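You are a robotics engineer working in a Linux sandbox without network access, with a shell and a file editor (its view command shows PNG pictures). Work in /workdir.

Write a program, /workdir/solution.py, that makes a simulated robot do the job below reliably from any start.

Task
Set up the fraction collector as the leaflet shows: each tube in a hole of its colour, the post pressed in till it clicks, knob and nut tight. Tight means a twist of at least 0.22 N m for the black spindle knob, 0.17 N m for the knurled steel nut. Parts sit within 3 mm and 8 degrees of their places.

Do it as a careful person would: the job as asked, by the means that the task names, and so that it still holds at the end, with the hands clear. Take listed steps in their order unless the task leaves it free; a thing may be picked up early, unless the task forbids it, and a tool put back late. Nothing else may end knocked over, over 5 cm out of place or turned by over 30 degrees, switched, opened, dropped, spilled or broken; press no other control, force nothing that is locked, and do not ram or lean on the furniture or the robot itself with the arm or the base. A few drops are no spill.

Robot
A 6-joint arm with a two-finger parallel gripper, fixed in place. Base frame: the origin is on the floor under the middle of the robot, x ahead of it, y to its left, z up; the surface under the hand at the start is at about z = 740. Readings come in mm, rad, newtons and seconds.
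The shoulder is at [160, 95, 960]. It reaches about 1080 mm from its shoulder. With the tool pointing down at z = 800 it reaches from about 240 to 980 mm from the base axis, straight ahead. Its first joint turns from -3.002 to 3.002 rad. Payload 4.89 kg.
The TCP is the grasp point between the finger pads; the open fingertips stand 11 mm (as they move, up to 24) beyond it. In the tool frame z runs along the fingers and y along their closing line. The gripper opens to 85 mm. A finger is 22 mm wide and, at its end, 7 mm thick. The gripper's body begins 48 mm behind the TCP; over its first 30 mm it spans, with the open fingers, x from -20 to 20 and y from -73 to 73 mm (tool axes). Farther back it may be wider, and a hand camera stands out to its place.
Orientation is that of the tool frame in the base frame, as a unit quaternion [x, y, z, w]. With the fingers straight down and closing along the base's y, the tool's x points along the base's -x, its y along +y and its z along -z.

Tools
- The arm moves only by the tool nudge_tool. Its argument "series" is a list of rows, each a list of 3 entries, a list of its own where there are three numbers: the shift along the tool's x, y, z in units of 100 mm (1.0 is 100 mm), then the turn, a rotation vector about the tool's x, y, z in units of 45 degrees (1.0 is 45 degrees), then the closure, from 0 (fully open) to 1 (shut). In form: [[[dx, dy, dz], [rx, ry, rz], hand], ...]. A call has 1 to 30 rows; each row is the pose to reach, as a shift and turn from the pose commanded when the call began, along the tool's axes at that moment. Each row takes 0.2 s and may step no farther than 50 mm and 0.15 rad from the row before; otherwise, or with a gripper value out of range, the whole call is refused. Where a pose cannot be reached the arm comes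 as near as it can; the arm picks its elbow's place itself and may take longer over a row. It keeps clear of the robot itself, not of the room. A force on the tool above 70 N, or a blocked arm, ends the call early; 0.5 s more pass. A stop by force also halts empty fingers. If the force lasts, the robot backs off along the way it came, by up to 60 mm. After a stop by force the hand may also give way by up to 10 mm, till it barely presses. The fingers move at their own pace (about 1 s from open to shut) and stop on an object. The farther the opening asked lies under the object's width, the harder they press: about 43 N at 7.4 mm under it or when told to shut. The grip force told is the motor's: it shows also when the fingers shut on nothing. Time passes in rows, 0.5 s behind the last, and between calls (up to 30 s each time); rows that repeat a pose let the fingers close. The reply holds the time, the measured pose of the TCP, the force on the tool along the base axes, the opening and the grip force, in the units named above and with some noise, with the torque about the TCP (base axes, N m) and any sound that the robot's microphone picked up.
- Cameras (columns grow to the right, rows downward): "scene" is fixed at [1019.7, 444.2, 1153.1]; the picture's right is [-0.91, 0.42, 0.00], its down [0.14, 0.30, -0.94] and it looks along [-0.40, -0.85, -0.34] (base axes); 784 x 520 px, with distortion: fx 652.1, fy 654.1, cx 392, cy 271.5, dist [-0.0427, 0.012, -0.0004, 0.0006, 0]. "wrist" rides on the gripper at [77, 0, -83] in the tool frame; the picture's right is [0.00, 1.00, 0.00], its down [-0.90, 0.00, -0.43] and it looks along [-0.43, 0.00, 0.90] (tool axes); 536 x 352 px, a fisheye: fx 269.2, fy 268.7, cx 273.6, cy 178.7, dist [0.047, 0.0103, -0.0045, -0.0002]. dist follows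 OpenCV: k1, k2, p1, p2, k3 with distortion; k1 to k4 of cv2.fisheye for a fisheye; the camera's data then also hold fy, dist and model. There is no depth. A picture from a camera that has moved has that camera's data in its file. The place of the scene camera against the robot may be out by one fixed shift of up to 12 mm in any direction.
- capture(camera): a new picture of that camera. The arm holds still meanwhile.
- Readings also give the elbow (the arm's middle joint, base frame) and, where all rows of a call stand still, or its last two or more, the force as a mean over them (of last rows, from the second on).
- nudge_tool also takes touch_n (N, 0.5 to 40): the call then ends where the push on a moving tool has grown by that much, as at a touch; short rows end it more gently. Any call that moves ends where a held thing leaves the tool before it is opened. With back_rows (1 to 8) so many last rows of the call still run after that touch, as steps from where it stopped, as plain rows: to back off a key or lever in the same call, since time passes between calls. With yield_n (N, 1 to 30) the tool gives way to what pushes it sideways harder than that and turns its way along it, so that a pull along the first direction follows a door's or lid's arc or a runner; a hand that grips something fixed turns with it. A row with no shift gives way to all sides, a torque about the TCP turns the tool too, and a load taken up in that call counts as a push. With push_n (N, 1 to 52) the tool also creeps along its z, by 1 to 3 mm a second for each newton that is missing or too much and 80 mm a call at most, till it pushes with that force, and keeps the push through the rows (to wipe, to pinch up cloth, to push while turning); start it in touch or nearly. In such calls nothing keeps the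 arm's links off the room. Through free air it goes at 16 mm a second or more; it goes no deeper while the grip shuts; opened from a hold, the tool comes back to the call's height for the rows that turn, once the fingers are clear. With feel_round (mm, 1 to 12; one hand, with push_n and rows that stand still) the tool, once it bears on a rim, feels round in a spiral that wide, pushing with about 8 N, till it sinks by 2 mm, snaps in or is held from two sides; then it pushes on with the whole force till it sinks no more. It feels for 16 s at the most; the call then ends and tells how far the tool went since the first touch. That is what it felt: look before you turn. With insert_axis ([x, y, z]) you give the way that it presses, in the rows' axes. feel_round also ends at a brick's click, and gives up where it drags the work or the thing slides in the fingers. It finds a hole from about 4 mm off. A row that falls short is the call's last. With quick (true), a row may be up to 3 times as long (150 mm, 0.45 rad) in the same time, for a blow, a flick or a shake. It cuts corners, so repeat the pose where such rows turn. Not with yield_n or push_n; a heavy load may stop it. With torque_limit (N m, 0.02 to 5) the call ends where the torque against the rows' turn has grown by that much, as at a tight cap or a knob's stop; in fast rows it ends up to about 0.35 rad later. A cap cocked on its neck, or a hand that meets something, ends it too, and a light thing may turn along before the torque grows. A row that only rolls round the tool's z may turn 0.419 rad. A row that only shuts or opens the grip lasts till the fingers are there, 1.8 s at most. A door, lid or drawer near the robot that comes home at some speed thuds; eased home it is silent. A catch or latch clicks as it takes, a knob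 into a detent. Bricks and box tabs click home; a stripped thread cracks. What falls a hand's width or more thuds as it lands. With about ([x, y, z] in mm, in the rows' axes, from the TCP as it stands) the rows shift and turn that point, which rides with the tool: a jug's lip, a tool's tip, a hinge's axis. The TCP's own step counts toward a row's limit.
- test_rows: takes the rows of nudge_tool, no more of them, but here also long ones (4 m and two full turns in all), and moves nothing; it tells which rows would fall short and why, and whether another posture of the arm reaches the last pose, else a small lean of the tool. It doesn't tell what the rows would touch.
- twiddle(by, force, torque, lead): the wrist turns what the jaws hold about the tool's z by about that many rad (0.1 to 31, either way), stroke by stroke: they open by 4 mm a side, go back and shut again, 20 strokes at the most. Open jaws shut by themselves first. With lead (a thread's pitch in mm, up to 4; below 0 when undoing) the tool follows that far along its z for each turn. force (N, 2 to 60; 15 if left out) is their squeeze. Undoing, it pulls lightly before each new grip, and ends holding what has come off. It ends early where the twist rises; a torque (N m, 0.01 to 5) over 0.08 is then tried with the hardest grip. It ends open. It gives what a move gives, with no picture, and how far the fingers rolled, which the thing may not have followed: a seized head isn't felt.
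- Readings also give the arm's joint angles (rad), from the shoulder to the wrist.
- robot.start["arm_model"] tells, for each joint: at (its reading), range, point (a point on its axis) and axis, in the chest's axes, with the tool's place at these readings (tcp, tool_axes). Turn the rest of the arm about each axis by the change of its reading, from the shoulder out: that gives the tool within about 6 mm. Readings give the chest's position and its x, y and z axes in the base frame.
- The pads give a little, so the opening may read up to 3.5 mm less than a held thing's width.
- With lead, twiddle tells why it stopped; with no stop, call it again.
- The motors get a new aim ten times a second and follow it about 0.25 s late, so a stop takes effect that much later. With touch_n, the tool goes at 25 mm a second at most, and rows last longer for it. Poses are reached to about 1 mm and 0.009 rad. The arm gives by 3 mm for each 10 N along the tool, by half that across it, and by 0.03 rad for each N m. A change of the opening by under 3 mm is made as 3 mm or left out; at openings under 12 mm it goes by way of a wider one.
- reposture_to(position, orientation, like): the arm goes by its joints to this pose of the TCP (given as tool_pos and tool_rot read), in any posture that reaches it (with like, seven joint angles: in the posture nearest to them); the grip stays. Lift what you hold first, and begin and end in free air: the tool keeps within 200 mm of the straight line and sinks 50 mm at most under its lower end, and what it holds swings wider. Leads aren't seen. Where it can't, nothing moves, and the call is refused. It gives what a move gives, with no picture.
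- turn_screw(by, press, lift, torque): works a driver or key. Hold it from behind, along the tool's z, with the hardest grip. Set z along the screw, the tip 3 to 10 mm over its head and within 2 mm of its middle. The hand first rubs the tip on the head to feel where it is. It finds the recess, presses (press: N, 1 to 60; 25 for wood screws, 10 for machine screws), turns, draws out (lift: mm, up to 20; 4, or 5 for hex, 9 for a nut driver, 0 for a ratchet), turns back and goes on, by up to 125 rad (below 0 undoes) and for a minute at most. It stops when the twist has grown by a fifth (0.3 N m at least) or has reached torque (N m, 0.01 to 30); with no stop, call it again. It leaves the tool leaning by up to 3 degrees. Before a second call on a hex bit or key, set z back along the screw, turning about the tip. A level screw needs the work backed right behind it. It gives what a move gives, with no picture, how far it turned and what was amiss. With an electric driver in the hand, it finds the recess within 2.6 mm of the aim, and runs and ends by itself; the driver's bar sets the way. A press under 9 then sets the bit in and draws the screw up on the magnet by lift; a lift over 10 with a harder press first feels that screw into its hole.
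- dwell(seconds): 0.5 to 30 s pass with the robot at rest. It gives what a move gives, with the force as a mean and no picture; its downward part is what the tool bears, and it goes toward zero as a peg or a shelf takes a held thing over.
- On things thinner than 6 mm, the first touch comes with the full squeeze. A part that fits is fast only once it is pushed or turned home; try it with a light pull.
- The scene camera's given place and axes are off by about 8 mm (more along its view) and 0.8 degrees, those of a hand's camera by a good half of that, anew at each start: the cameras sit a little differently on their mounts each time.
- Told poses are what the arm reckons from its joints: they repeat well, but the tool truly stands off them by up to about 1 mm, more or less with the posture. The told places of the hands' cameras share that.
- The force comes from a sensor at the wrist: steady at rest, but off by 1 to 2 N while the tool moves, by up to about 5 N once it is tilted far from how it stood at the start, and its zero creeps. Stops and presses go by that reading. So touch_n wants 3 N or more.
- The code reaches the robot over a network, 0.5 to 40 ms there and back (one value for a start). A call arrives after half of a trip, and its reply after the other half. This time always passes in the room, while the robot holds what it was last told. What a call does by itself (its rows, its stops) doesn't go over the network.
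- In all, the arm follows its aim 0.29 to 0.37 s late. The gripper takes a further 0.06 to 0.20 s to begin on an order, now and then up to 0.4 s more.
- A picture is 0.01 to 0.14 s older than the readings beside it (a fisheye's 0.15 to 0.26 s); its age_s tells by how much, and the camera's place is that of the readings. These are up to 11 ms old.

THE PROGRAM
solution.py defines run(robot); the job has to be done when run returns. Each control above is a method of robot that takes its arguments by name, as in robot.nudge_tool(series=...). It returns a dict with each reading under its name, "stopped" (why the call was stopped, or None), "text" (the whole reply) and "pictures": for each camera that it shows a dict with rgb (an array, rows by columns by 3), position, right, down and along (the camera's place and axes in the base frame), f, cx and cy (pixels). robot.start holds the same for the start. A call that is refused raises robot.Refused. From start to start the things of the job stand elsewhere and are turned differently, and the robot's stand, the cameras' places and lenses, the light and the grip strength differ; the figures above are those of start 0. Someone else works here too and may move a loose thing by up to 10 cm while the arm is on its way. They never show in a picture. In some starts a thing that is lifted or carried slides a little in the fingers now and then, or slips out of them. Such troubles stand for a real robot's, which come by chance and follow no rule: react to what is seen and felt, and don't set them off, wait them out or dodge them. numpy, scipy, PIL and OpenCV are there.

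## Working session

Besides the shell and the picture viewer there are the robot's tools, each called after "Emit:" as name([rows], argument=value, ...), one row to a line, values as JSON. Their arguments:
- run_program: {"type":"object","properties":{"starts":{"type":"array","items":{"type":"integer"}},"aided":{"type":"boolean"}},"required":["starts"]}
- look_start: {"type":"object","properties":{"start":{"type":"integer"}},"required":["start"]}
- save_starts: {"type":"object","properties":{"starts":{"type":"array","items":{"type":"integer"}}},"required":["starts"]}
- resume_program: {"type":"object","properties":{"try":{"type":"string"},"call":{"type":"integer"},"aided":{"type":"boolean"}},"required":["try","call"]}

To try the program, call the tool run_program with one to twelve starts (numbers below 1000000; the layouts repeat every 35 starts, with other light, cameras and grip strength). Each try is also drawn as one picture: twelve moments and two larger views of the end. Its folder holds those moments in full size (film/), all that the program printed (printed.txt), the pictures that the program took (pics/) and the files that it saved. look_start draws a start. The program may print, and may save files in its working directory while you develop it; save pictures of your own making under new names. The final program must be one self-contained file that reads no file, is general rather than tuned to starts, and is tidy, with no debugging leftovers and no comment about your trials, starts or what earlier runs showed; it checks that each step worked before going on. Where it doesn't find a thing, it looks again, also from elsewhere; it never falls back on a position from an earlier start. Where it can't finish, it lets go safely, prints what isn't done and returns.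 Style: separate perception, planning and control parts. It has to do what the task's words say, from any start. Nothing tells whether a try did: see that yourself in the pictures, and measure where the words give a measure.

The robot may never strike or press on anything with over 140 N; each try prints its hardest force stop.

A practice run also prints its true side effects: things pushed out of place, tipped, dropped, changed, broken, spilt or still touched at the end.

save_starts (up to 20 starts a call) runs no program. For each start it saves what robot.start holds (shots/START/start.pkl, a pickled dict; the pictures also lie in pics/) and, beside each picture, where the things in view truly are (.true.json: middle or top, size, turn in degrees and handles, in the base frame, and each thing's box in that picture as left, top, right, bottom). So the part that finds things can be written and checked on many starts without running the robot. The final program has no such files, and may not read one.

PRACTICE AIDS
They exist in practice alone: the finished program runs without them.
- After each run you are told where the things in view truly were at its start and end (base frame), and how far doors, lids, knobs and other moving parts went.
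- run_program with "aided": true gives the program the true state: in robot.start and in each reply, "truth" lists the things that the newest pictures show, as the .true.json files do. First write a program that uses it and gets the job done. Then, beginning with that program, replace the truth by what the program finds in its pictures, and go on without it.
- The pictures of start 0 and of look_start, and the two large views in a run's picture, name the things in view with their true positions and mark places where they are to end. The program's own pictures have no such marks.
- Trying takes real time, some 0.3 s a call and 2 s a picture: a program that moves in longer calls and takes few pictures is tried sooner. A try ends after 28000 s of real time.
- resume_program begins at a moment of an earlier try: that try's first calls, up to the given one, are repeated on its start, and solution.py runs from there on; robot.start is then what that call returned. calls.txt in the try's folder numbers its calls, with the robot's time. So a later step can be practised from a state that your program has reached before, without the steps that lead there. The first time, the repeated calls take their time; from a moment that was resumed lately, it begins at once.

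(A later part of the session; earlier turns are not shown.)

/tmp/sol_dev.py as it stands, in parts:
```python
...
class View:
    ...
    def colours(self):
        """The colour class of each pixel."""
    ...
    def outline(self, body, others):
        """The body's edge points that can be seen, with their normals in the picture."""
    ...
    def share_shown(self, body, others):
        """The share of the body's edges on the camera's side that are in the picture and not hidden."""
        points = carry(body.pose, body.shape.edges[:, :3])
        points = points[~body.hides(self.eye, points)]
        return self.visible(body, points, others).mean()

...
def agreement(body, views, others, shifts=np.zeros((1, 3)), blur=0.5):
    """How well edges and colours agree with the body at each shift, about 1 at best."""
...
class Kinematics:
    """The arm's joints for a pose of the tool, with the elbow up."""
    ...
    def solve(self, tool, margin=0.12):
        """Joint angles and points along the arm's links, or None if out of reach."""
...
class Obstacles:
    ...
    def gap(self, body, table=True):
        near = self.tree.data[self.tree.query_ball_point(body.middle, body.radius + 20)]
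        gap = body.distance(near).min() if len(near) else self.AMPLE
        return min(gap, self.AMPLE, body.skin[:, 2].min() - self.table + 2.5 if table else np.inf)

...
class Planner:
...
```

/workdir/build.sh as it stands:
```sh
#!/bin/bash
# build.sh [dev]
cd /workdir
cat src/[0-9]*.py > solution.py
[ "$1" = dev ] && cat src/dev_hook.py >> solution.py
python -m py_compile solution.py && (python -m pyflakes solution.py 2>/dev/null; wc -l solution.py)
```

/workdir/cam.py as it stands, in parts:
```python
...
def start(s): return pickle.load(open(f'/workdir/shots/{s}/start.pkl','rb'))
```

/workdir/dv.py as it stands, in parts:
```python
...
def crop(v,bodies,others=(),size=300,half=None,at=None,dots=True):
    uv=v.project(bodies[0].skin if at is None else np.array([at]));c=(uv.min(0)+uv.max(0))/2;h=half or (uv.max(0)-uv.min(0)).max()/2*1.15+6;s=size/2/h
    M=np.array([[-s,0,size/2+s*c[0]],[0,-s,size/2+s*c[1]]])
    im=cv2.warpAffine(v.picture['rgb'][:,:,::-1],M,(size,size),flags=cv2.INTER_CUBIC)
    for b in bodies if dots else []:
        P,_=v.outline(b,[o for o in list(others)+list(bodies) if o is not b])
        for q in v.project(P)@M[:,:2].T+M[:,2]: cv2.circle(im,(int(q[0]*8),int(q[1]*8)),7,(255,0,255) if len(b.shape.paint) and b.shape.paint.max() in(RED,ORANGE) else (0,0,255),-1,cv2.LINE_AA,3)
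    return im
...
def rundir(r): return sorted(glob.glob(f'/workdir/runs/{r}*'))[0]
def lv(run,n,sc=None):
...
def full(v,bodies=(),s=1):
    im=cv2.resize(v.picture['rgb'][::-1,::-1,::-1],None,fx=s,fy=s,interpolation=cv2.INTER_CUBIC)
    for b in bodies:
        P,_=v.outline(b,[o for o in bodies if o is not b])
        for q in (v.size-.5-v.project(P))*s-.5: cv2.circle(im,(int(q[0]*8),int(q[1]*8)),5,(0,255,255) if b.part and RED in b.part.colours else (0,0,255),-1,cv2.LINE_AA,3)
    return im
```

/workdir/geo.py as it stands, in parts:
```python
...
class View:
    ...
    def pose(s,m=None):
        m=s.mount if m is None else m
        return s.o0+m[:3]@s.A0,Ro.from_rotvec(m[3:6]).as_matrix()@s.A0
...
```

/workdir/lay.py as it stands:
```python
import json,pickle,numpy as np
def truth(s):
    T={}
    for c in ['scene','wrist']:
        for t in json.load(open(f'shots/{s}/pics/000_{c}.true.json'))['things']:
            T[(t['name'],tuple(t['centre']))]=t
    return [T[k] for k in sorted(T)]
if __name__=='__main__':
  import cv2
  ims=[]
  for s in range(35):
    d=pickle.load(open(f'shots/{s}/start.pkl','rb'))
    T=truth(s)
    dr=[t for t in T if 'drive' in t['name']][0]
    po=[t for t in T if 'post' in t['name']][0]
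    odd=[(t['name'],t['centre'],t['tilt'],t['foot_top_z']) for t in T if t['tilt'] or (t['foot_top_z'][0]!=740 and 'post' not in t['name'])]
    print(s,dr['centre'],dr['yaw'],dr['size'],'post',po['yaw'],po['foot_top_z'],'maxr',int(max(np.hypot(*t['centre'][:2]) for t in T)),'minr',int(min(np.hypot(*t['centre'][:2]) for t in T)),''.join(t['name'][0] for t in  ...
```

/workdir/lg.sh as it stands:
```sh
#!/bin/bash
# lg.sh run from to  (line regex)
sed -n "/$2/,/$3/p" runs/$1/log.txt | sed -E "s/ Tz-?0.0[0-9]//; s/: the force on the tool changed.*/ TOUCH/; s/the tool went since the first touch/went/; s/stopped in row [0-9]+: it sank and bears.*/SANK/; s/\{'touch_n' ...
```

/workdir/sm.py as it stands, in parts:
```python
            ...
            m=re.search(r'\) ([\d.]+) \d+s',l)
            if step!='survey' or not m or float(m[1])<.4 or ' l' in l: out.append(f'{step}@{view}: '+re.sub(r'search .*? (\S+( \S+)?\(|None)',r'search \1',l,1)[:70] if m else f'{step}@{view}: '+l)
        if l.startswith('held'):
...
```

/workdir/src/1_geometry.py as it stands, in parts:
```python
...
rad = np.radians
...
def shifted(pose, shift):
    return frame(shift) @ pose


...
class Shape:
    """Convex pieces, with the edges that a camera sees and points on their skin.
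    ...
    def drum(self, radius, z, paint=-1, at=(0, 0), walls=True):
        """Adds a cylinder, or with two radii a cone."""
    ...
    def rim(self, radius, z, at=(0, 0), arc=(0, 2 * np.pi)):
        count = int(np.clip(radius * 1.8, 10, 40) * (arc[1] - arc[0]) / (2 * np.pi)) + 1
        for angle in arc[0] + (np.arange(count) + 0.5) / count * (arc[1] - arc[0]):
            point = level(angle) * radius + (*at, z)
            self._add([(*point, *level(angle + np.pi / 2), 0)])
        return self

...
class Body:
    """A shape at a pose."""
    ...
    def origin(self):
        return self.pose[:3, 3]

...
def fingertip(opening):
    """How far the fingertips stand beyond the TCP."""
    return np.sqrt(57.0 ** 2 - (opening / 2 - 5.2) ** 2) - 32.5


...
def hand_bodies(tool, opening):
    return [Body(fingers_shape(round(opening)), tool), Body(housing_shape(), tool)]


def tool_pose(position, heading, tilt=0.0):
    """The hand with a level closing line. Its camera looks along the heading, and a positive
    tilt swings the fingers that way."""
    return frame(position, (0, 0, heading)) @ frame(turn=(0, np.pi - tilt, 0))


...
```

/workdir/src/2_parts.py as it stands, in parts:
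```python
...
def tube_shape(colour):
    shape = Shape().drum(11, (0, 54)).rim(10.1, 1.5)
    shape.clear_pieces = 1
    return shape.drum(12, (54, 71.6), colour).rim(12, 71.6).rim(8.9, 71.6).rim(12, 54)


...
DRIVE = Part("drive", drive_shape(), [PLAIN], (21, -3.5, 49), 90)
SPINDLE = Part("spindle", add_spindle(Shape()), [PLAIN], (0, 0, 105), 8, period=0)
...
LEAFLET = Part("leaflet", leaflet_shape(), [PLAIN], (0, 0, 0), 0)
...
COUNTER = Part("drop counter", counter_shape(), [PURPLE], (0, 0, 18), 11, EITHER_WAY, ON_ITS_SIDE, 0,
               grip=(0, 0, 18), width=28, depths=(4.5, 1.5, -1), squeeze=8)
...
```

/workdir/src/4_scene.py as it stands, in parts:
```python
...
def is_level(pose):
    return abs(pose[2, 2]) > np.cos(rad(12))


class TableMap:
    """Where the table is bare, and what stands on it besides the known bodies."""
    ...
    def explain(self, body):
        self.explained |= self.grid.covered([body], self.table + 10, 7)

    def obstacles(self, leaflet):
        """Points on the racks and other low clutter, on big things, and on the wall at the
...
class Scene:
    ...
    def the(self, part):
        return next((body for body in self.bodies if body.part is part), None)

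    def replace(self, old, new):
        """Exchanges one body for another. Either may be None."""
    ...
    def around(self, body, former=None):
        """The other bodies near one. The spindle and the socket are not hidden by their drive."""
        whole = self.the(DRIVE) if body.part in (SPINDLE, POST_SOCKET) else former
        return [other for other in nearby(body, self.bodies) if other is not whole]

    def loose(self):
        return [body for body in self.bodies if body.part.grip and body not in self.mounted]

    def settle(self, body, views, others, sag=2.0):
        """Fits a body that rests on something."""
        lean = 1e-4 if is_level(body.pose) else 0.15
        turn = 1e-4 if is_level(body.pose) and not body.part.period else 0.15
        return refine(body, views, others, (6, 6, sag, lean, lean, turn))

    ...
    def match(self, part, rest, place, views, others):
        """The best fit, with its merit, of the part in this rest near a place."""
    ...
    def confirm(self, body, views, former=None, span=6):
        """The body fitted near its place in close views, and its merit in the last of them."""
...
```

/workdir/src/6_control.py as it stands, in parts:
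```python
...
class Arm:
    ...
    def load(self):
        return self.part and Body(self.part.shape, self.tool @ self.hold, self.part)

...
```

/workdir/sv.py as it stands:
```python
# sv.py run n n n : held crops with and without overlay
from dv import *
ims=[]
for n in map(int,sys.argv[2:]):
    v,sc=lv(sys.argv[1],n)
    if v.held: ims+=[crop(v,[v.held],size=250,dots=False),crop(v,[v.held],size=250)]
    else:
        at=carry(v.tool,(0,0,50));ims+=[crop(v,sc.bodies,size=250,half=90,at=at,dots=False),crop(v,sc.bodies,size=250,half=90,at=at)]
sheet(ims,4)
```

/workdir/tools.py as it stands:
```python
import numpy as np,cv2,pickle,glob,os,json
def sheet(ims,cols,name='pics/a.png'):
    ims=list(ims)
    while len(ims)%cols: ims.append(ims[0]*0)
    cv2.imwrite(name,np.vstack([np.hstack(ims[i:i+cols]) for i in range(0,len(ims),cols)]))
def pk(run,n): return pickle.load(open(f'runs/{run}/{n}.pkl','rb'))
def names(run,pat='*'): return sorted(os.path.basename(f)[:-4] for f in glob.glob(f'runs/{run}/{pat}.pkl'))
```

Emit:
run_program(starts=[7,18,26,9])

```text
start 7: the program ran to its end; ended at 1137 s after 407 calls; force stops 0; side effects: none; picture: runs/017_start7/film.png
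truly, at the start (base frame, mm): collector drive middle [657.0, -230.0, 802.0], turned -90.0 degrees; silver turntable middle [610.0, -4.0, 758.0], turned -91.0 degrees; black tube disc middle [544.0, -485.0, 750.0], turned -174.0 degrees; red collection tube middle [789.0, 209.0, 775.0], turned 104.0 degrees; red collection tube middle [691.0, -571.0, 775.0], turned 48.0 degrees; green collection tube middle [584.0, 191.0, 775.0], turned 128.0 degrees; green collection tube middle [779.0, -606.0, 775.0], turned -73.0 degrees; green collection tube middle [398.0, -55.0, 775.0], turned -161.0 degrees; yellow collection tube middle [814.0, -427.0, 770.0], turned -57.0 degrees; blue collection tube middle [774.0, -13.0, 779.0], turned -92.0 degrees; blue collection tube middle [506.0, -279.0, 775.0], turned 0.0 degrees; orange drip arm middle [415.0, -200.0, 746.0], turned -74.0 degrees; purple drop counter middle [842.0, 108.0, 752.0], turned -15.0 degrees; steel drip cup middle [486.0, 179.0, 765.0], turned 63.0 degrees; black spindle knob middle [442.0, 46.0, 751.0], turned 58.0 degrees; square post middle [685.0, 113.0, 802.0], turned -91.0 degrees
truly, at the end (base frame, mm): collector drive middle [657.0, -230.0, 802.0], turned -90.0 degrees; silver turntable middle [660.0, -210.0, 814.0], turned -110.0 degrees; black tube disc middle [660.0, -210.0, 842.0], turned -90.0 degrees; red collection tube middle [717.0, -210.0, 835.0], turned 115.0 degrees; red collection tube middle [700.0, -252.0, 835.0], turned 69.0 degrees; green collection tube middle [661.0, -152.0, 835.0], turned 94.0 degrees; green collection tube middle [619.0, -168.0, 835.0], turned -4.0 degrees; green collection tube middle [701.0, -169.0, 835.0], turned 179.0 degrees; yellow collection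 tube middle [602.0, -209.0, 835.0], turned -67.0 degrees; blue collection tube middle [660.0, -268.0, 835.0], turned -115.0 degrees; blue collection tube middle [619.0, -251.0, 835.0], turned 8.0 degrees; orange drip arm middle [701.0, -280.0, 890.0], turned -90.0 degrees; purple drop counter middle [700.0, -251.0, 898.0], turned -45.0 degrees; steel drip cup middle [700.0, -250.0, 915.0], turned 18.0 degrees; black spindle knob middle [660.0, -210.0, 863.0], turned -12.0 degrees; square post middle [701.0, -310.0, 848.0], turned -90.0 degrees
All is set up.

start 18: the program ran to its end; ended at 1024 s after 359 calls; force stops 0; side effects: fc counter is still touched; picture: runs/017_start18/film.png
truly, at the start (base frame, mm): collector drive middle [707.0, 170.0, 802.0], turned -90.0 degrees; silver turntable middle [665.0, 385.0, 758.0], turned -90.0 degrees; black tube disc middle [665.0, -45.0, 750.0], turned -110.0 degrees; red collection tube middle [865.0, 431.0, 775.0], turned -112.0 degrees; red collection tube middle [671.0, -199.0, 775.0], turned -74.0 degrees; green collection tube middle [912.0, 466.0, 775.0], turned -78.0 degrees; green collection tube middle [830.0, 129.0, 775.0], turned -35.0 degrees; green collection tube middle [534.0, 253.0, 775.0], turned -174.0 degrees; yellow collection tube middle [874.0, -81.0, 775.0], turned -25.0 degrees; blue collection tube middle [752.0, 607.0, 775.0], turned -21.0 degrees; blue collection tube middle [795.0, -199.0, 775.0], turned 12.0 degrees; orange drip arm middle [533.0, 182.0, 746.0], turned -50.0 degrees; purple drop counter middle [517.0, 571.0, 752.0], turned -89.0 degrees; steel drip cup middle [442.0, 196.0, 765.0], turned 11.0 degrees; black spindle knob middle [487.0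, 326.0, 751.0], turned 57.0 degrees; square post middle [714.0, 507.0, 802.0], turned -106.0 degrees
truly, at the end (base frame, mm): collector drive middle [706.0, 170.0, 802.0], turned -90.0 degrees; silver turntable middle [710.0, 190.0, 814.0], turned -109.0 degrees; black tube disc middle [710.0, 190.0, 842.0], turned -90.0 degrees; red collection tube middle [769.0, 189.0, 835.0], turned -109.0 degrees; red collection tube middle [750.0, 148.0, 835.0], turned -31.0 degrees; green collection tube middle [670.0, 231.0, 835.0], turned -69.0 degrees; green collection tube middle [750.0, 231.0, 835.0], turned -71.0 degrees; green collection tube middle [710.0, 247.0, 835.0], turned 179.0 degrees; yellow collection tube middle [652.0, 190.0, 835.0], turned -1.0 degrees; blue collection tube middle [710.0, 132.0, 835.0], turned -51.0 degrees; blue collection tube middle [669.0, 148.0, 835.0], turned -5.0 degrees; orange drip arm middle [751.0, 120.0, 890.0], turned -90.0 degrees; purple drop counter middle [516.0, 572.0, 803.0], turned -88.0 degrees; steel drip cup middle [442.0, 196.0, 765.0], turned 11.0 degrees; black spindle knob middle [710.0, 190.0, 863.0], turned -22.0 degrees; square post middle [751.0, 90.0, 848.0], turned 180.0 degrees
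Trying again: there is no room to set the drop counter down.
Trying again: there is no room to set the drop counter down.
Trying again: there is no room to set the drop counter down.
Trying again: there is no room to set the drop counter down.
Trying again: there is no room to set the drop counter down.
Stopped: the drop counter could not be fitted.
Stopped: there is no room to set the drop counter down.
Not done: drop counter, drip cup

start 26: the program ran to its end; ended at 1105 s after 373 calls; force stops 0; side effects: fc counter is still touched; picture: runs/017_start26/film.png
truly, at the start (base frame, mm): collector drive middle [415.0, 514.0, 802.0], turned -45.0 degrees; silver turntable middle [242.0, 623.0, 758.0], turned -44.0 degrees; black tube disc middle [566.0, 192.0, 750.0], turned 94.0 degrees; red collection tube middle [330.0, 813.0, 775.0], turned 61.0 degrees; red collection tube middle [580.0, 392.0, 775.0], turned -102.0 degrees; green collection tube middle [78.0, 516.0, 775.0], turned 70.0 degrees; green collection tube middle [757.0, 473.0, 775.0], turned 163.0 degrees; green collection tube middle [342.0, 670.0, 775.0], turned 50.0 degrees; yellow collection tube middle [718.0, 423.0, 775.0], turned -74.0 degrees; blue collection tube middle [151.0, 513.0, 775.0], turned -30.0 degrees; blue collection tube middle [773.0, 343.0, 751.0], turned -108.0 degrees; orange drip arm middle [413.0, 307.0, 746.0], turned -146.0 degrees; purple drop counter middle [69.0, 834.0, 752.0], turned -107.0 degrees; steel drip cup middle [129.0, 426.0, 765.0], turned 119.0 degrees; black spindle knob middle [-51.0, 611.0, 751.0], turned -11.0 degrees; square post middle [174.0, 852.0, 802.0], turned -29.0 degrees
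truly, at the end (base frame, mm): collector drive middle [415.0, 514.0, 802.0], turned -45.0 degrees; silver turntable middle [403.0, 531.0, 814.0], turned -60.0 degrees; black tube disc middle [403.0, 530.0, 842.0], turned -45.0 degrees; red collection tube middle [444.0, 572.0, 835.0], turned 58.0 degrees; red collection tube middle [461.0, 531.0, 835.0], turned -86.0 degrees; green collection tube middle [361.0, 571.0, 835.0], turned 44.0 degrees; green collection tube middle [345.0, 531.0, 835.0], turned 176.0 degrees; green collection tube middle [403.0, 588.0, 835.0], turned -2.0 degrees; yellow collection tube middle [362.0, 489.0, 835.0], turned -49.0 degrees; blue collection tube middle [403.0, 472.0, 835.0], turned -101.0 degrees; blue collection tube middle [444.0, 490.0, 835.0], turned -145.0 degrees; orange drip arm middle [481.0, 510.0, 890.0], turned -46.0 degrees; purple drop counter middle [69.0, 834.0, 803.0], turned -107.0 degrees; steel drip cup middle [129.0, 426.0, 765.0], turned 119.0 degrees; black spindle knob middle [403.0, 530.0, 863.0], turned -95.0 degrees; square post middle [503.0, 489.0, 848.0], turned -45.0 degrees
Trying again: the blue tube was not seen twice in one place.
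Trying again: the drip arm did not go in.
Trying again: there is no room to set the drop counter down.
Trying again: there is no room to set the drop counter down.
Trying again: there is no room to set the drop counter down.
Trying again: there is no room to set the drop counter down.
Trying again: there is no room to set the drop counter down.
Stopped: the drop counter could not be fitted.
Stopped: there is no room to set the drop counter down.
Not done: drop counter, drip cup

start 9: the program ran to its end; ended at 361 s after 170 calls; force stops 0; side effects: none; picture: runs/017_start9/film.png
truly, at the start (base frame, mm): collector drive middle [780.0, 164.0, 802.0], turned 178.0 degrees; silver turntable middle [710.0, 380.0, 758.0], turned -94.0 degrees; black tube disc middle [699.0, -150.0, 750.0], turned -117.0 degrees; red collection tube middle [828.0, 595.0, 775.0], turned 52.0 degrees; red collection tube middle [963.0, -72.0, 775.0], turned 133.0 degrees; green collection tube middle [645.0, 251.0, 775.0], turned 1.0 degrees; green collection tube middle [886.0, 45.0, 775.0], turned -86.0 degrees; green collection tube middle [907.0, 451.0, 775.0], turned 14.0 degrees; blue collection tube middle [762.0, 579.0, 775.0], turned -63.0 degrees; blue collection tube middle [747.0, 6.0, 775.0], turned 97.0 degrees; orange drip arm middle [606.0, 101.0, 746.0], turned 80.0 degrees; purple drop counter middle [580.0, 341.0, 752.0], turned -26.0 degrees; steel drip cup middle [591.0, 208.0, 765.0], turned 64.0 degrees; black spindle knob middle [584.0, 408.0, 751.0], turned -79.0 degrees; square post middle [792.0, 510.0, 802.0], turned -89.0 degrees; knurled steel nut middle [492.0, 150.0, 749.0], turned -89.0 degrees
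truly, at the end (base frame, mm): collector drive middle [780.0, 164.0, 802.0], turned 178.0 degrees; silver turntable middle [800.0, 160.0, 814.0], turned -117.0 degrees; black tube disc middle [800.0, 160.0, 842.0], turned 178.0 degrees; red collection tube middle [828.0, 595.0, 775.0], turned 52.0 degrees; red collection tube middle [963.0, -72.0, 775.0], turned 133.0 degrees; green collection tube middle [645.0, 251.0, 775.0], turned 1.0 degrees; green collection tube middle [886.0, 45.0, 775.0], turned -86.0 degrees; green collection tube middle [907.0, 451.0, 775.0], turned 14.0 degrees; yellow collection tube middle [1033.0, -81.0, 775.0], turned -110.0 degrees; blue collection tube middle [762.0, 579.0, 775.0], turned -63.0 degrees; blue collection tube middle [747.0, 6.0, 775.0], turned 97.0 degrees; orange drip arm middle [606.0, 101.0, 746.0], turned 80.0 degrees; purple drop counter middle [580.0, 341.0, 752.0], turned -26.0 degrees; steel drip cup middle [591.0, 208.0, 765.0], turned 64.0 degrees; black spindle knob middle [665.0, -25.0, 751.0], turned -107.0 degrees; square post middle [792.0, 510.0, 802.0], turned -89.0 degrees
Trying again: the turntable did not go in.
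Trying again: the knob sat badly in the fingers.
Trying again: the knob sat badly in the fingers.
Trying again: the knob sat badly in the fingers.
Trying again: the knob sat badly in the fingers.
Trying again: the knob sat badly in the fingers.
Stopped: the knob could not be fitted.
Not done: knob, yellow tube, blue tube, blue tube, red tube, red tube, green tube, green tube, green tube, post, drip arm, nut, drop counter, drip cup
```

```bash
cd /workdir; sed -i "s/l,1)\[:70\]/l,count=1)[:70]/" sm.py; N=16 python sm.py 017
```

```text
## 017_start18 t1024 views 106 feel: tube disc,arm | low: 0.07 turntable@17, -0.00 red tube@56
   survey@10: search drop counter(516.6,571.6,24.2 y-180.0 l180) 0.56 0s
   survey@10: search post(712.6,508.3,4.0 y-15.3) 0.39 5s
   turntable@17: search turntable(643.1,407.3,0.3 y0.0) 0.69 0s
   red@56: search red tube None  0s
   red@59: search red tube None  0s
   red@62: search red tube None  7s
   red@67: search red tube(864.9,431.9,-0.2 y-0.0) 0.49 1s
   counter@106: set_down 1.5707963267948966
   counter@106: there is no room to set the drop counter down
   counter@106: set_down 0.0
   counter@106: there is no room to set the drop counter down
   counter@106: set_down 0.0
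   counter@106: there is no room to set the drop counter down
   counter@106: set_down 0.0
   counter@106: there is no room to set the drop counter down
   counter@106: set_down 0.0
## 017_start26 t1105 views 103 feel: turntable,tube disc,arm,arm,arm | low: 0.36 spindle@26, 0.36 blue tube@44, 0.26 blue tube@46, 0.29 blue tube@50, 0.39 blue tube@52, 0.39 drop counter@103
   survey@10: search drop counter(70.0,834.3,24.9 y-180.0 l180) 0.50 0s
   survey@10: search blue tube(807.6,329.6,12.4 y83.1 l90) 0.47 2s
   blue@44: search blue tube(688.1,368.8,28.8 y169.0 l98) 0.46 2s
   blue@46: search blue tube(808.4,332.2,11.8 y48.8 l90) 0.68 0s
   blue@48: search blue tube(688.4,369.8,29.2 y169.0 l99) 0.48 2s
   blue@50: search blue tube(808.5,332.1,11.6 y36.5 l90) 0.67 0s
   blue@50: the blue tube was not seen twice in one place
   blue@52: search blue tube(688.5,369.9,29.0 y169.3 l99) 0.46 2s
   blue@52: set_down 0.0
   blue@53: held 0.59 d [-3.5 -0.4  2.8] a10.1
   arm@92: the drip arm did not go in
   arm@93: held 0.78 d [ 0.4 -0.2 -0.8] a5.7
   counter@103: set_down 1.5707963267948966
   counter@103: there is no room to set the drop counter down
   counter@103: set_down 0.0
   counter@103: there is no room to set the drop counter down
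## 017_start7 t1137 views 111 feel: knob,post,arm | low: 0.20 spindle@26, 0.28 spindle@32
   survey@10: search yellow tube(788.4,-424.8,9.4 y0.4 l48) 0.36 5s
   yellow@40: set_down 0.0
   post@85: held 0.66 d [0.8 0.1 2.5] a2.0
   nut@92: slack 1.3
   nut@94: set_down 0.0
   nut@95: held 0.78 d [-2.3  0.2 -0. ] a0.0
## 017_start9 t361 views 50 feel:  | low: 
   survey@10: search post(791.0,511.3,5.4 y86.2) 0.33 6s
   turntable@20: the turntable did not go in
   knob@33: set_down 0.0
   knob@34: the knob sat badly in the fingers
   knob@37: held 0.69 d [-2.2  1.2  2.1] a0.2
   knob@37: set_down 0.0
   knob@38: the knob sat badly in the fingers
   knob@41: set_down 0.0
   knob@42: the knob sat badly in the fingers
   knob@45: set_down 0.0
   knob@46: the knob sat badly in the fingers
   knob@49: held 0.68 d [-2.2  1.2  2.2] a0.5
   knob@49: set_down 0.0
   knob@50: the knob sat badly in the fingers
   knob@50: the knob could not be fitted
```

```bash
cd /workdir; grep "^survey" runs/017_*/log.txt runs/016*/log.txt | cut -c1-120;  ./lg.sh 017_start9 "STEP turntable" "STEP tube disc" | grep -v "^ view" | grep -v "n[0-9]* .*w[0-9.]*/0$" | head -40;  ./lg.sh 017_start9 "STEP knob" "badly" | grep -v "^ view" | grep -v "n[0-9]* .*w[0-9.]*/0$"
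```

```text
runs/017_start18/log.txt:survey 41s table 739.9 mount [ 0.2  4.1 -7.7  8.2 -2.8 -2.6] leaflet(870.8,172.3,0.0 y-89.9) tu
runs/017_start26/log.txt:survey 35s table 740.0 mount [ 2.4 -2.5 -0.9  6.3 -2.  -1.8] leaflet(520.2,635.9,0.0 y-47.4) tu
runs/017_start7/log.txt:survey 48s table 739.7 mount [-2.3 -1.4  4.1  6.2 -2.1 -2.5] leaflet(821.5,-229.9,0.0 y-89.9) tu
runs/017_start9/log.txt:survey 33s table 740.0 mount [ 3.1 -1.1  2.2 -3.7  1.3 -1.2] leaflet(907.9,187.1,0.0 y-90.4) tub
runs/016_start0/log.txt:survey 30s table 740.1 mount [ 3.3 -3.7 -4.8  4.1  8.4  3.4] leaflet(763.9,-547.1,0.0 y-135.3) t
== STEP turntable call 31
 grasp turntable(709.2,381.0,1.4 y0.0) 709.2,381.0,41.0 h30 t0.0 o44 None slack 14.0 0.3s
 confirm [16, 17] 0.70 turntable(709.2,380.7,0.9 y-0.0) d [-0.1 -0.3 -0.5]
 .39 n3 708.8,380.7,41.5 h31 t-0.1 F[ 0.2 -0.2 1.1] w31.9/31
 .40 n6 708.5,380.5,91.0 h31 t-0.1 F[ 0.2 -0.3 -2.1] w31.9/31
 .41 n11 837.8,282.7,169.0 h12 t0.3 F[ 0.2 -0.3 -2.1] w31.9/31
 held 0.75 d [0.5 0.8 0.1] a0.1
 .43 n11 846.5,34.3,167.2 h-7 t-0.2 F[ 0.7 -0.3 -2.1] w31.9/31
 held 0.68 d [ 0.3 -0.1 0.1] a0.0
 .45 n8 800.3,161.5,177.8 h12 t-0.3 F[ 0.2 -0.2 -1.9] w31.9/31
 held 0.74 d [-0.6 0.2 0. ] a0.0
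 confirm [18, 19] 0.59 spindle(798.9,161.1,0.5 y178.0) d [-0.7 -0.1 0.8]
 insert seat 799.1,160.2,97.2 h12 t-0.2
 .47 n3 799.3,160.2,170.2 h12 t-0.1 F[ 0.7 -0.3 -2. ] w31.9/31
 .48 T5 n28 799.7,160.1,97.3 h12 t-0.1 F[-1.7 -1. 4.2] w31.9/31 stopped in row 28 TOUCH
 .49 n3 799.7,160.2,99.7 h12 t-0.1 F[-0.2 -0.8 -2. ] w31.9/31
 .50 T5 n4 799.7,160.3,97.5 h12 t-0.1 F[-1.5 -0.5 3.5] w31.9/30 stopped in row 4 TOUCH
 .51 n3 799.7,160.1,99.5 h12 t-0.1 F[-0.3 -0.5 -1.8] w31.9/30
 .52 T5 n4 799.8,160.0,97.5 h12 t-0.1 F[-1.2 -0.7 3.8] w31.9/30 stopped in row 4 TOUCH
 .53 n3 799.9,160.2,99.5 h12 t-0.1 F[ 0.1 -0.6 -1.9] w31.9/31
 .54 n8 799.4,160.3,177.9 h12 t-0.1 F[ 0.1 -0.6 -2.3] w31.9/31
!! TROUBLE the turntable did not go in
 .55 n8 837.6,283.1,169.0 h12 t-0.1 F[ 0.3 0.1 -1.8] w31.9/31
 held 0.77 d [0. 0.1 0. ] a0.1
 .57 n11 846.0,34.6,168.3 h-8 t-0.1 F[ 0.4 -0.8 -2. ] w31.6/31
 held 0.65 d [ 0.3 -0.4 0.1] a0.0
 .59 n8 800.5,160.6,177.4 h12 t0.1 F[ 0.1 -0.4 -2. ] w31.6/31
 held 0.69 d [0.4 0.6 0.1] a0.0
 confirm [21, 22] 0.59 spindle(799.0,161.0,0.6 y178.0) d [-0.6 -0.3 1. ]
 insert seat 800.0,160.0,97.5 h12 t-0.3
 .61 n3 799.8,160.3,170.3 h13 t-0.7 F[ 0.2 -0.5 -1.6] w31.6/30
 .62 T5 n28 800.0,160.3,98.2 h13 t-0.7 F[-1.1 -0.3 3.8] w31.6/31 stopped in row 28 TOUCH
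 .63 n3 799.8,160.3,100.2 h13 t-0.7 F[ 0. -0.1 -2.2] w31.6/31
 .64 T5 n4 800.2,160.1,98.2 h13 t-0.7 F[ 0.5 -0.3 -1.9] w31.6/31 stopped in row 3 TOUCH
 confirm [24] 0.61 turntable(799.7,160.7,56.5 y178.0) d [ 0.7 -0.3 -0.2]
== STEP tube disc call 67
== STEP knob call 87
 grasp knob(584.3,409.2,2.3 y0.0) 584.3,409.2,32.5 h38 t0.0 o48 None slack 9.9 0.5s
 confirm [31, 32] 0.66 knob(583.2,408.6,1.0 y-0.0) d [-1.1 -0.6 -1.3]
 confirm [31, 32] 0.33 knob(581.8,408.1,24.4 y180.0 l180) d [-2.5 -1.1 0.1]
 .95 n3 582.8,408.6,31.1 h38 t0.0 F[-0. -0.3 0.5] w36.0/30
 .96 n6 582.8,408.6,81.4 h38 t0.0 F[-0.2 -0. -0.2] w36.0/30
 .97 n20 886.1,58.0,161.2 h12 t-0.1 F[ 0.3 -0.1 0.2] w36.0/30
 held 0.69 d [-0.7 1.1 1.9] a0.5
 set_down 0.0
 .99 n13 663.5,-25.0,76.9 h-2 t0.5 F[ 0.8 -0.4 -0.2] w35.7/29
 held 0.72 d [ 0. -0.2 0. ] a0.0
 .101 n3 664.5,-25.7,52.2 h-2 t0.5 F[ 0.3 -0.5 0.1] w35.7/30
 .102 T3.5 n15 664.2,-25.1,31.2 h-2 t0.5 F[ 0.2 -0.2 1. ] w35.7/30 stopped in row 14 TOUCH
!! TROUBLE the knob sat badly in the fingers
```

```bash
cd /workdir; for r in runs/016* runs/017*; do echo $r; awk '/^ grasp/{f=1;n=$2} /^ held/&&f{f=0; gsub(/[\[\]]/," "); printf "%s:%s/%s/%s ", substr(n,1,4),$4,$5,$6}' $r/log.txt; echo; done; python sv.py 017_start9 33 37 18 26
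```

```text
runs/016_start0
turn:-0.2/0.6/-0.3 tube:0.5/-0.5/-0.5 knob:-0.1/1./0.6 yell:1./0.6/-0.4 blue:0.5/0.8/0.1 blue:1.1/1./-0.1 red:0.7/0.9/0.2 red:0.7/-0.1/0.9 gree:0.7/0.4/0.2 gree:0.1/0.9/0.1 gree:-1.6/0.4/0.3 post:-0.7/0.7/0.3 drip:1.4/-0.3/0.7 nut(:0.3/0.9/0.2 drop:-0.1/1.1/0.3 drip:-0.1/0.8/0.3 
runs/017_start18
turn:0.2/0.1/0. tube:0.1/0.3/-0.1 knob:0.3/0.1/0. yell:0.2/0./-0. blue:0.4/0.1/0. blue:0.2/0.6/0. red:-0./-0./-0. red:0.1/0.3/0. gree:-0.5/-0.3/-0. gree:0.4/0.5/0. gree:0.2/-0./0. post:-0.5/0.5/-0. drip:-0.1/-0.5/1.8 nut(:0.3/-0.4/0. 
runs/017_start26
turn:-0.6/-0.8/-0.1 tube:1./1.4/-0.2 knob:-1.3/-0.4/0. yell:0.2/-0.3/-0. blue:-1./-0.2/-0. blue:-3.5/-0.4/2.8 blue:1.2/-0.5/0. red:-0./-0.3/-0. red:-0.1/-0.7/0. gree:-0.8/-0.2/0. gree:-0.4/-0.7/0. gree:-0.7/-0.7/0. post:-0.1/-0.7/0. drip:0.8/-0.4/0. nut(:-0./-0.3/-0. 
runs/017_start7
turn:-0.1/-0.5/-1.3 tube:1./-0.6/-0.1 knob:-1./-0.3/0. yell:-0./0.4/0. yell:0.7/-0.4/0. blue:0.4/-0.5/-0. blue:-0.9/-0./-0. red:0.3/-0.6/0. red:-0.5/-1./0. gree:-0.6/-0.1/-0. gree:-0.4/-0.2/0. gree:0.3/-0.5/0. post:-0.2/-0.8/0. drip:0.1/0.4/0. nut(:-2.3/0.2/-0. nut(:0.3/-0.1/0. drop:-0.8/-0.3/-0. drip:-1.5/-0.7/-0. 
runs/017_start9
turn:0.5/0.8/0.1 tube:0.3/-0.9/0.1 knob:-0.7/1.1/1.9 knob:-2.2/1.2/2.1 knob:-1.8/1.2/2. knob:-0.5/1.5/0. knob:-2.2/1.2/2.2 
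```

View /workdir/pics/a.png

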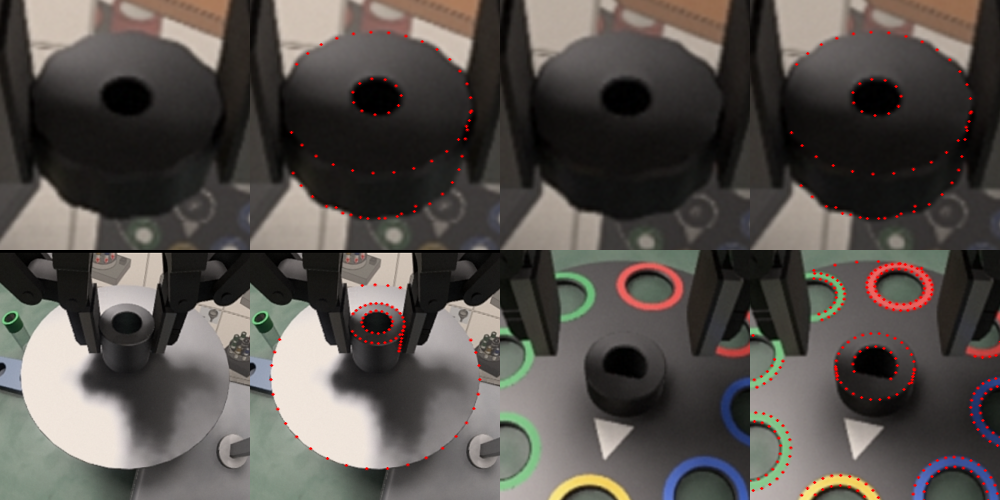

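```bash
cd /workdir; grep -h "search \(red\|green\)" runs/017_start18/log.txt | head -5; ./lg.sh 017_start18 "STEP red" "search red tube red" | grep -v "^ \.\|^ view" | tail -8;  ./lg.sh 016_start0 "STEP green" "search green tube green" | grep -v "^ \.\|^ view" | tail -7; cat > t9.py <<'EOF'
from dv import *
ims=[]
for r,n in (('017_start18',55),('017_start18',56),('017_start26',43),('017_start26',44)):
    v,sc=lv(r,n);ims.append(full(v,[b for b in sc.loose()]))
sheet(ims,2)
EOF
python t9.py
```

```text
 search red tube red tube(671.2,-198.2,2.6 y-0.0) 0.58 0s
 search red tube red tube(671.7,-197.7,2.9 y-0.0) 0.53 0s
 search green tube green tube(533.9,253.8,1.8 y0.0) 0.53 1s
 search green tube green tube(829.9,130.8,1.5 y0.0) 0.52 1s
 search green tube green tube(911.8,467.3,0.8 y0.0) 0.50 1s
 confirm [54] 0.75 red tube(750.2,148.8,58.9 y-90.1) d [-0.3 -0.4 -0.6]
== STEP red tube call 174
 grasp red tube(671.7,-198.8,1.5 y-0.0) 671.7,-198.8,73.7 h-18 t0.0 o35 None slack 12.7 0.6s
 confirm [55, 56] -0.00 red tube(676.9,-192.0,1.4 y-0.0) d [ 5.3 6.9 -0.1]
 search red tube None 0s
 search red tube None 0s
 search red tube None 7s
 search red tube red tube(864.9,431.9,-0.2 y-0.0) 0.49 1s
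== STEP green tube call 235
 grasp green tube(492.0,-466.4,1.0 y-0.0) 492.0,-466.4,73.2 h-47 t0.0 o35 None slack 12.7 0.4s
 confirm [68, 69] 0.00 green tube(489.5,-462.9,0.8 y-0.0) d [-2.6 3.5 -0.1]
 search green tube None 0s
 search green tube None 0s
 search green tube None 14s
 search green tube green tube(1005.9,-200.5,0.6 y-0.0) 0.53 1s
```

View /workdir/pics/a.png

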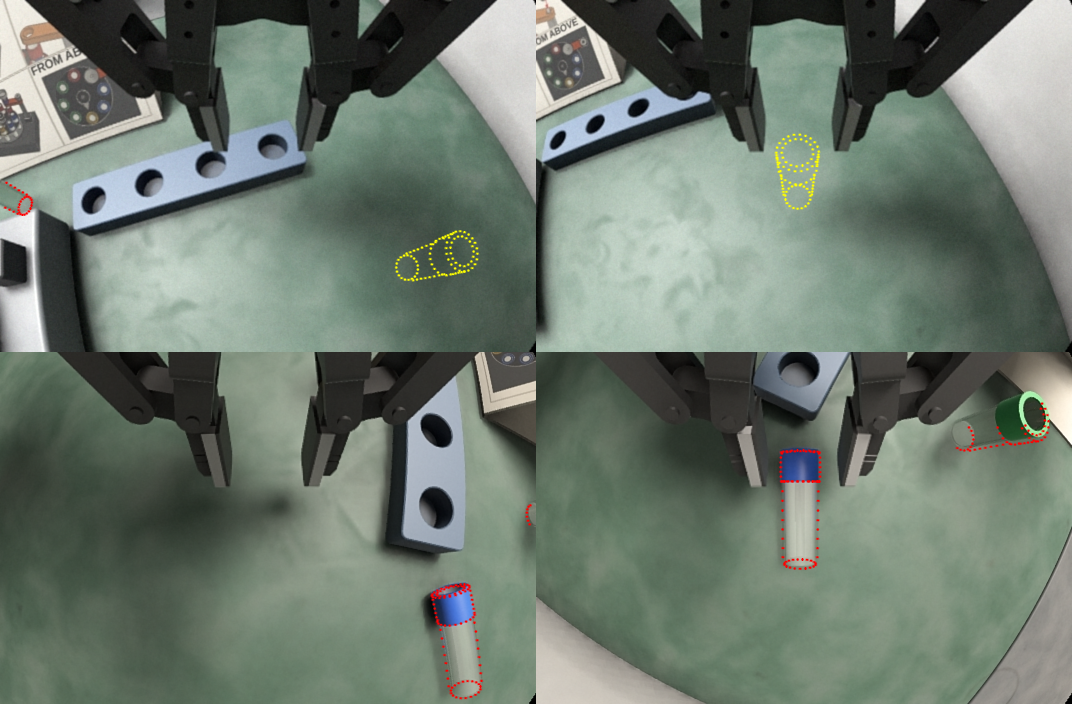

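```bash
cd /workdir; cat > t9.py <<'EOF'
from dv import *
ims=[]
v1,sc=lv('017_start26',43);v2,_=lv('017_start26',44,sc)
b=[b for b in sc.loose() if not is_level(b.pose)][0];o=sc.around(b)
for V in ([v1],[v2],[v1,v2]):
    m,f=sc.confirm(b,V,b);print('%.2f'%m,f.origin,f.pose[:3,2],[np.round(agreement(f,[v],o),2).ravel() for v in(v1,v2)],[np.round(agreement(b,[v],o),2).ravel() for v in(v1,v2)])
ims+=[crop(v,[f]) for v in (v1,v2)]
for n in (25,26,31,32):
    v,s2=lv('017_start7',n);v.load=v.held;sp=Body(SPINDLE.shape,s2.the(DRIVE).pose,SPINDLE);print(n,v.share_shown(sp,s2.around(sp)),len(v.outline(sp,s2.around(sp))[0]),len(v.outline(sp,[])[0]))
    if n<27: ims.append(crop(v,[sp],s2.around(sp)))
sheet(ims,4)
EOF
python t9.py; grep -B3 -A3 "0.2[08] spindle" runs/017_start7/log.txt | grep -v "^  \." | cut -c1-150
```

```text
0.51 [807.545 331.612 751.678] [-0.948  0.318 -0.012] [array([0.46, 0.95]), array([0.28, 1.  ])] [array([0.33, 0.98]), array([0.25, 1.  ])]
0.45 [806.698 330.155 752.873] [-0.942  0.329 -0.069] [array([0.23, 0.9 ]), array([0.4, 1. ])] [array([0.33, 0.98]), array([0.25, 1.  ])]
0.36 [807.132 330.967 751.952] [-0.947  0.321 -0.01 ] [array([0.47, 0.95]), array([0.31, 1.  ])] [array([0.33, 0.98]), array([0.25, 1.  ])]
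25 0.42857142857142855 29 57
26 0.0 0 0
31 0.42857142857142855 29 57
32 0.0 0 0
 held 0.79 d [-0.4 -0.2 -0.2] a0.2
 view 26 660.6,-208.9,166.4 h39 t-0.1
 confirm [24, 25] 0.20 spindle(660.9,-211.3,-0.2 y-90.1) d [ 0.1 -1.   1.3]
 held 0.79 d [ 0.   0.2 -0.1] a0.0
 view 27 637.5,-16.6,224.7 h19 t0.2
--
 held 0.79 d [-0.5 -0.  -0.2] a0.1
 view 32 662.2,-209.2,168.2 h39 t-0.1
 confirm [30, 31] 0.28 spindle(661.1,-210.7,-0.6 y-90.3) d [-0.4 -0.3 -0.5]
 insert seat 660.7,-210.0,122.6 h39 t-0.1
```

View /workdir/pics/a.png

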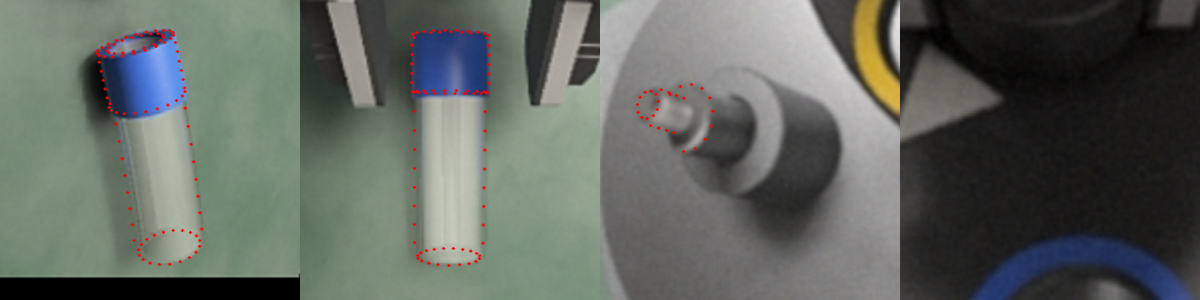

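```bash
cd /workdir; cat > t10.py <<'EOF'
from dv import *
sets=[]
for r in ('016_start0','017_start18','017_start26','017_start7'):
    k=0
    for l in open(rundir(r)+'/log.txt'):
        m=re.match(r' confirm \[(\d+), (\d+)\] ([\d.]+) (\w+ tube)\(([-\d.]+),([-\d.]+)',l)
        if m and (float(m[3])>.6 and k<3 or m[1]=='43' and '26' in r):
            v1,sc=lv(r,int(m[1]));v2,_=lv(r,int(m[2]),sc);b=min([b for b in sc.loose() if b.part.name==m[4]],key=lambda b:np.hypot(b.origin[0]-float(m[5]),b.origin[1]-float(m[6])))
            sets.append((sc,sc.confirm(b,[v1,v2],b)[1],[v1,v2]));k+=1
def mk(p,c):
    z0,z1,ro,ri,rg,rb,zb,rt=p
    s=Shape().drum(rg,(0,z0)).rim(rb,zb);s.clear_pieces=1
    return s.drum(ro,(z0,z1),c).rim(rt,z1).rim(ri,z1).rim(ro,z0)
def score(p):
    o=[];zs=[]
    for sc,b,V in sets:
        f=sc.settle(Body(mk(p,b.part.colours[0]),b.pose,b.part),V,[]);o.append(agreement(f,V,[])[0][0]);zs.append(f.origin[2]-740)
    return np.mean(o),o,zs
p=np.array([54,71.6,12,8.9,11,10.1,1.5,12]);best=score(p)[0];print(len(sets),best)
for step in (.8,.4,.2):
    for i in (0,2,3,4,5,6,7):
        for d in (-step,step):
            while True:
                q=p.copy();q[i]+=d*(2 if i in(0,6) else 1);s=score(q)[0]
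                if s>best+.001: p,best=q,s
                else: break
    print(p,best)
print(np.round(score(p)[1],2),np.round(score(p)[2],1))
EOF
python t10.py
```

```text
12 0.7050845709170078
[52.4 71.6 12.   8.9 11.  10.1  1.5 12. ] 0.7191768428580622
[53.2 71.6 12.   8.9 11.  10.1  2.3 12. ] 0.7274319817256419
[53.2 71.6 11.8  8.7 10.8 10.1  2.3 12. ] 0.733876225268756
[0.71 0.8  0.78 0.75 0.74 0.75 0.81 0.78 0.53 0.74 0.76 0.65] [ 0.   0.1  0.1  0.2 -0.3  0.4  0.4  0.2 11.9  0.3 -0.1  3.7]
```

```bash
cd /workdir; python - <<'EOF'
p='/workdir/src/2_parts.py';s=open(p).read()
s=s.replace(".drum(11, (0, 54)).rim(10.1, 1.5)",".drum(10.9, (0, 53)).rim(10.1, 2.2)").replace("shape.drum(12, (54, 71.6), colour).rim(12, 71.6).rim(8.9, 71.6).rim(12, 54)","shape.drum(11.9, (53, 71.6), colour).rim(12, 71.6).rim(8.8, 71.6).rim(11.9, 53)")
open(p,'w').write(s)
EOF
cat >> dv.py <<'EOF'
def planner_at(run,n):
    v,sc=lv(run,n);s=int(rundir(run).split('start')[1])%35
    V=[lv(run,k,sc)[0] for k in range(1,11)];sc.map=TableMap(sc.the(DRIVE).middle,V,sc.table)
    for b in lv(run,11)[1].bodies+sc.bodies: sc.map.explain(b)
    pl=Planner(Kinematics(pickle.load(open(f'/workdir/shots/{s}/start.pkl','rb'))),sc);pl.fixtures=sc.map.obstacles(sc.the(LEAFLET));return v,sc,pl
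EOF
grep -h "grasp drop" runs/017_start{18,26}/log.txt; cat > t9.py <<'EOF'
from dv import *
v,sc,pl=planner_at('017_start18',106);b=sc.the(COUNTER);ob=pl.obstacles(b)
for depth in (4.5,1.5,-1):
  for lean,z in((180,7),(90,14)):
    print(depth,lean,[ (t,round(min(ob.gap(x)-k for x,k in zip(hand_bodies(T,40),(0,8))),0),pl.kinematics.solve(T) is not None) for t in (-50,-45,-40,-35,40,45,50,55,60) for A in [tool_pose((0,0,0),0.8,rad(t))] for T in [shifted(A,np.array([500,480,740+z])-(fingertip(28)-depth)*A[:3,2])]])
EOF
python t9.py | sed 's/np.float64//g'
```

```text
 grasp drop counter(517.0,571.0,24.3 y180.0 l180) 529.9,576.0,26.8 h21 t-34.0 o41 1.5707963267948966 slack 4.7 0.7s
 grasp drop counter(70.9,833.9,24.3 y-180.0 l180) 82.8,826.8,26.9 h-31 t-34.0 o41 1.5707963267948966 slack 4.7 0.8s
4.5 180 [(-50, (-5.0), True), (-45, (-0.0), True), (-40, (0.0), True), (-35, (1.0), True), (40, (0.0), True), (45, (-0.0), True), (50, (-12.0), True), (55, (-24.0), True), (60, (-37.0), True)]
4.5 90 [(-50, (1.0), True), (-45, (7.0), True), (-40, (7.0), True), (-35, (8.0), True), (40, (7.0), True), (45, (7.0), True), (50, (-5.0), True), (55, (-17.0), True), (60, (-30.0), True)]
1.5 180 [(-50, (-3.0), True), (-45, (2.0), True), (-40, (2.0), True), (-35, (3.0), True), (40, (2.0), True), (45, (2.0), True), (50, (-10.0), True), (55, (-23.0), True), (60, (-35.0), True)]
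1.5 90 [(-50, (1.0), True), (-45, (7.0), True), (-40, (9.0), True), (-35, (10.0), True), (40, (9.0), True), (45, (9.0), True), (50, (-3.0), True), (55, (-16.0), True), (60, (-28.0), True)]
-1 180 [(-50, (-2.0), True), (-45, (3.0), True), (-40, (4.0), True), (-35, (5.0), True), (40, (4.0), True), (45, (3.0), True), (50, (-8.0), True), (55, (-21.0), True), (60, (-34.0), True)]
-1 90 [(-50, (1.0), True), (-45, (6.0), True), (-40, (11.0), True), (-35, (12.0), True), (40, (11.0), True), (45, (10.0), True), (50, (-1.0), True), (55, (-14.0), True), (60, (-27.0), True)]
```

```bash
cd /workdir; for r in 017_start26 017_start18 017_start7; do ./lg.sh $r "STEP drip arm" "STEP nut" | grep -v "^ view" | grep -v "n[0-9]* .*w[0-9.]*/0$" | sed -n '/insert seat/,$p' | head -$([ $r = 017_start26 ] && echo 26 || echo 7); done; python sv.py 017_start26 89 91 93 95 2>&1 | tail -1
```

```text
 insert seat 501.6,490.1,173.9 h135 t0.0
 .311 n3 502.1,490.1,201.4 h135 t0.1 F[-0.8 -1.4 -1.2] w24.8/24
 .312 T5 n13 502.0,490.5,184.4 h135 t0.1 F[-1.4 -0.3 -0.7] w24.8/24 stopped in row 9 TOUCH
 .313 FEEL n5 501.2,491.0,177.6 h135 t0.5 F[-2.1 -1.2 5.7] w24.8/24 went: [-0.9, 0.2, -6.5] SANK
 .314 n3 501.0,490.7,179.8 h135 t0.4 F[-0.8 -0.8 -1.8] w24.8/24
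 .315 T5 n5 501.0,490.7,177.5 h135 t0.5 F[-1. -0.5 -0.9] w24.8/25 stopped in row 4 TOUCH
 .316 FEEL n5 500.7,490.0,177.2 h135 t0.9 F[-1.4 -1.4 6.1] w24.8/25 went: [-0.3, -0.8, -0.2] SANK
 .317 n3 500.6,490.0,180.1 h135 t0.7 F[-0.9 -0.3 -2.6] w24.8/25
 .318 T5 n6 500.6,490.0,177.0 h135 t0.9 F[-0.7 -1.2 -0.9] w24.8/25 stopped in row 4 TOUCH
 .319 FEEL n5 500.7,489.4,176.5 h136 t1.7 F[-1.2 -1.4 6.1] w24.8/24 went: [-0.2, -0.8, -0.6] SANK
 .320 n3 500.7,489.4,179.1 h136 t1.5 F[-0.8 -0.4 -2.3] w24.8/24
 .321 n4 500.8,489.3,209.1 h136 t1.5 F[-1.2 -1.2 -1.9] w24.8/25
!! TROUBLE the drip arm did not go in
 .322 n7 556.7,612.1,211.5 h128 t0.1 F[-0.8 -0.4 -0.8] w24.8/24
 held 0.78 d [ 0.4 -0.2 -0.8] a5.7
 .324 n7 504.6,487.8,209.5 h135 t5.7 F[-0.8 -0.9 -1.7] w24.8/24
 held 0.89 d [ 0.3 0.3 -0. ] a0.1
 confirm [93, 94] 0.59 post(503.4,488.3,49.4 y-44.6) d [-0.9 -0.3 -1.2]
 insert seat 503.3,488.3,172.9 h136 t5.7
 .326 n3 502.9,488.7,199.8 h135 t5.4 F[-0.9 -0.9 -1.3] w24.8/24
 .327 T5 n12 502.6,489.0,173.5 h135 t5.4 F[-1.2 -0.6 -0.6] w24.8/25 stopped in row 11 TOUCH
 confirm [95] 0.72 drip arm(502.1,490.0,141.8 y-45.7) d [-1.3 1.7 -1.7]
== STEP nut call 330
 insert seat 752.0,92.5,173.0 h-90 t0.8
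 .310 n3 751.9,92.5,200.1 h-90 t0.9 F[-0.2 0.2 0.1] w24.8/30
 .311 T5 n13 751.4,92.5,181.3 h-90 t0.9 F[-1.7 0. -0.8] w24.8/30 stopped in row 10 TOUCH
 .312 FEEL n5 750.6,91.9,171.8 h-90 t0.4 F[-1.1 0.2 6.8] w24.8/29 went: [-0.9, -0.4, -0.1] SANK
 .313 n3 750.6,91.9,174.7 h-90 t0.4 F[-0.3 0.4 -0.3] w24.8/29
 confirm [98] 0.82 drip arm(750.4,90.3,145.1 y-89.6) d [-0.8 -0.1 1.1]
== STEP nut call 316
 insert seat 702.0,-310.2,174.2 h-90 t0.1
 .310 n3 702.3,-310.5,200.7 h-90 t0.3 F[-0.3 -0.2 0. ] w24.8/29
 .311 T5 n12 701.6,-310.3,184.3 h-90 t0.3 F[-0.8 -0.6 -0.4] w24.8/29 stopped in row 8 TOUCH
 .312 FEEL n5 700.5,-310.6,174.7 h-90 t0.1 F[-1. 0.1 6.7] w24.8/29 went: [-0.8, -0.1, -0.2] SANK
 .313 n3 700.6,-311.0,176.7 h-90 t0.1 F[-0.4 0.5 -0.2] w24.8/29
 .314 T5 n4 700.7,-310.7,174.7 h-90 t0.1 F[0.3 1.7 5.2] w24.8/29 stopped in row 4 TOUCH
 .315 n3 700.6,-310.8,176.3 h-90 t0.1 F[-0. 0.4 -0.6] w24.8/29
```

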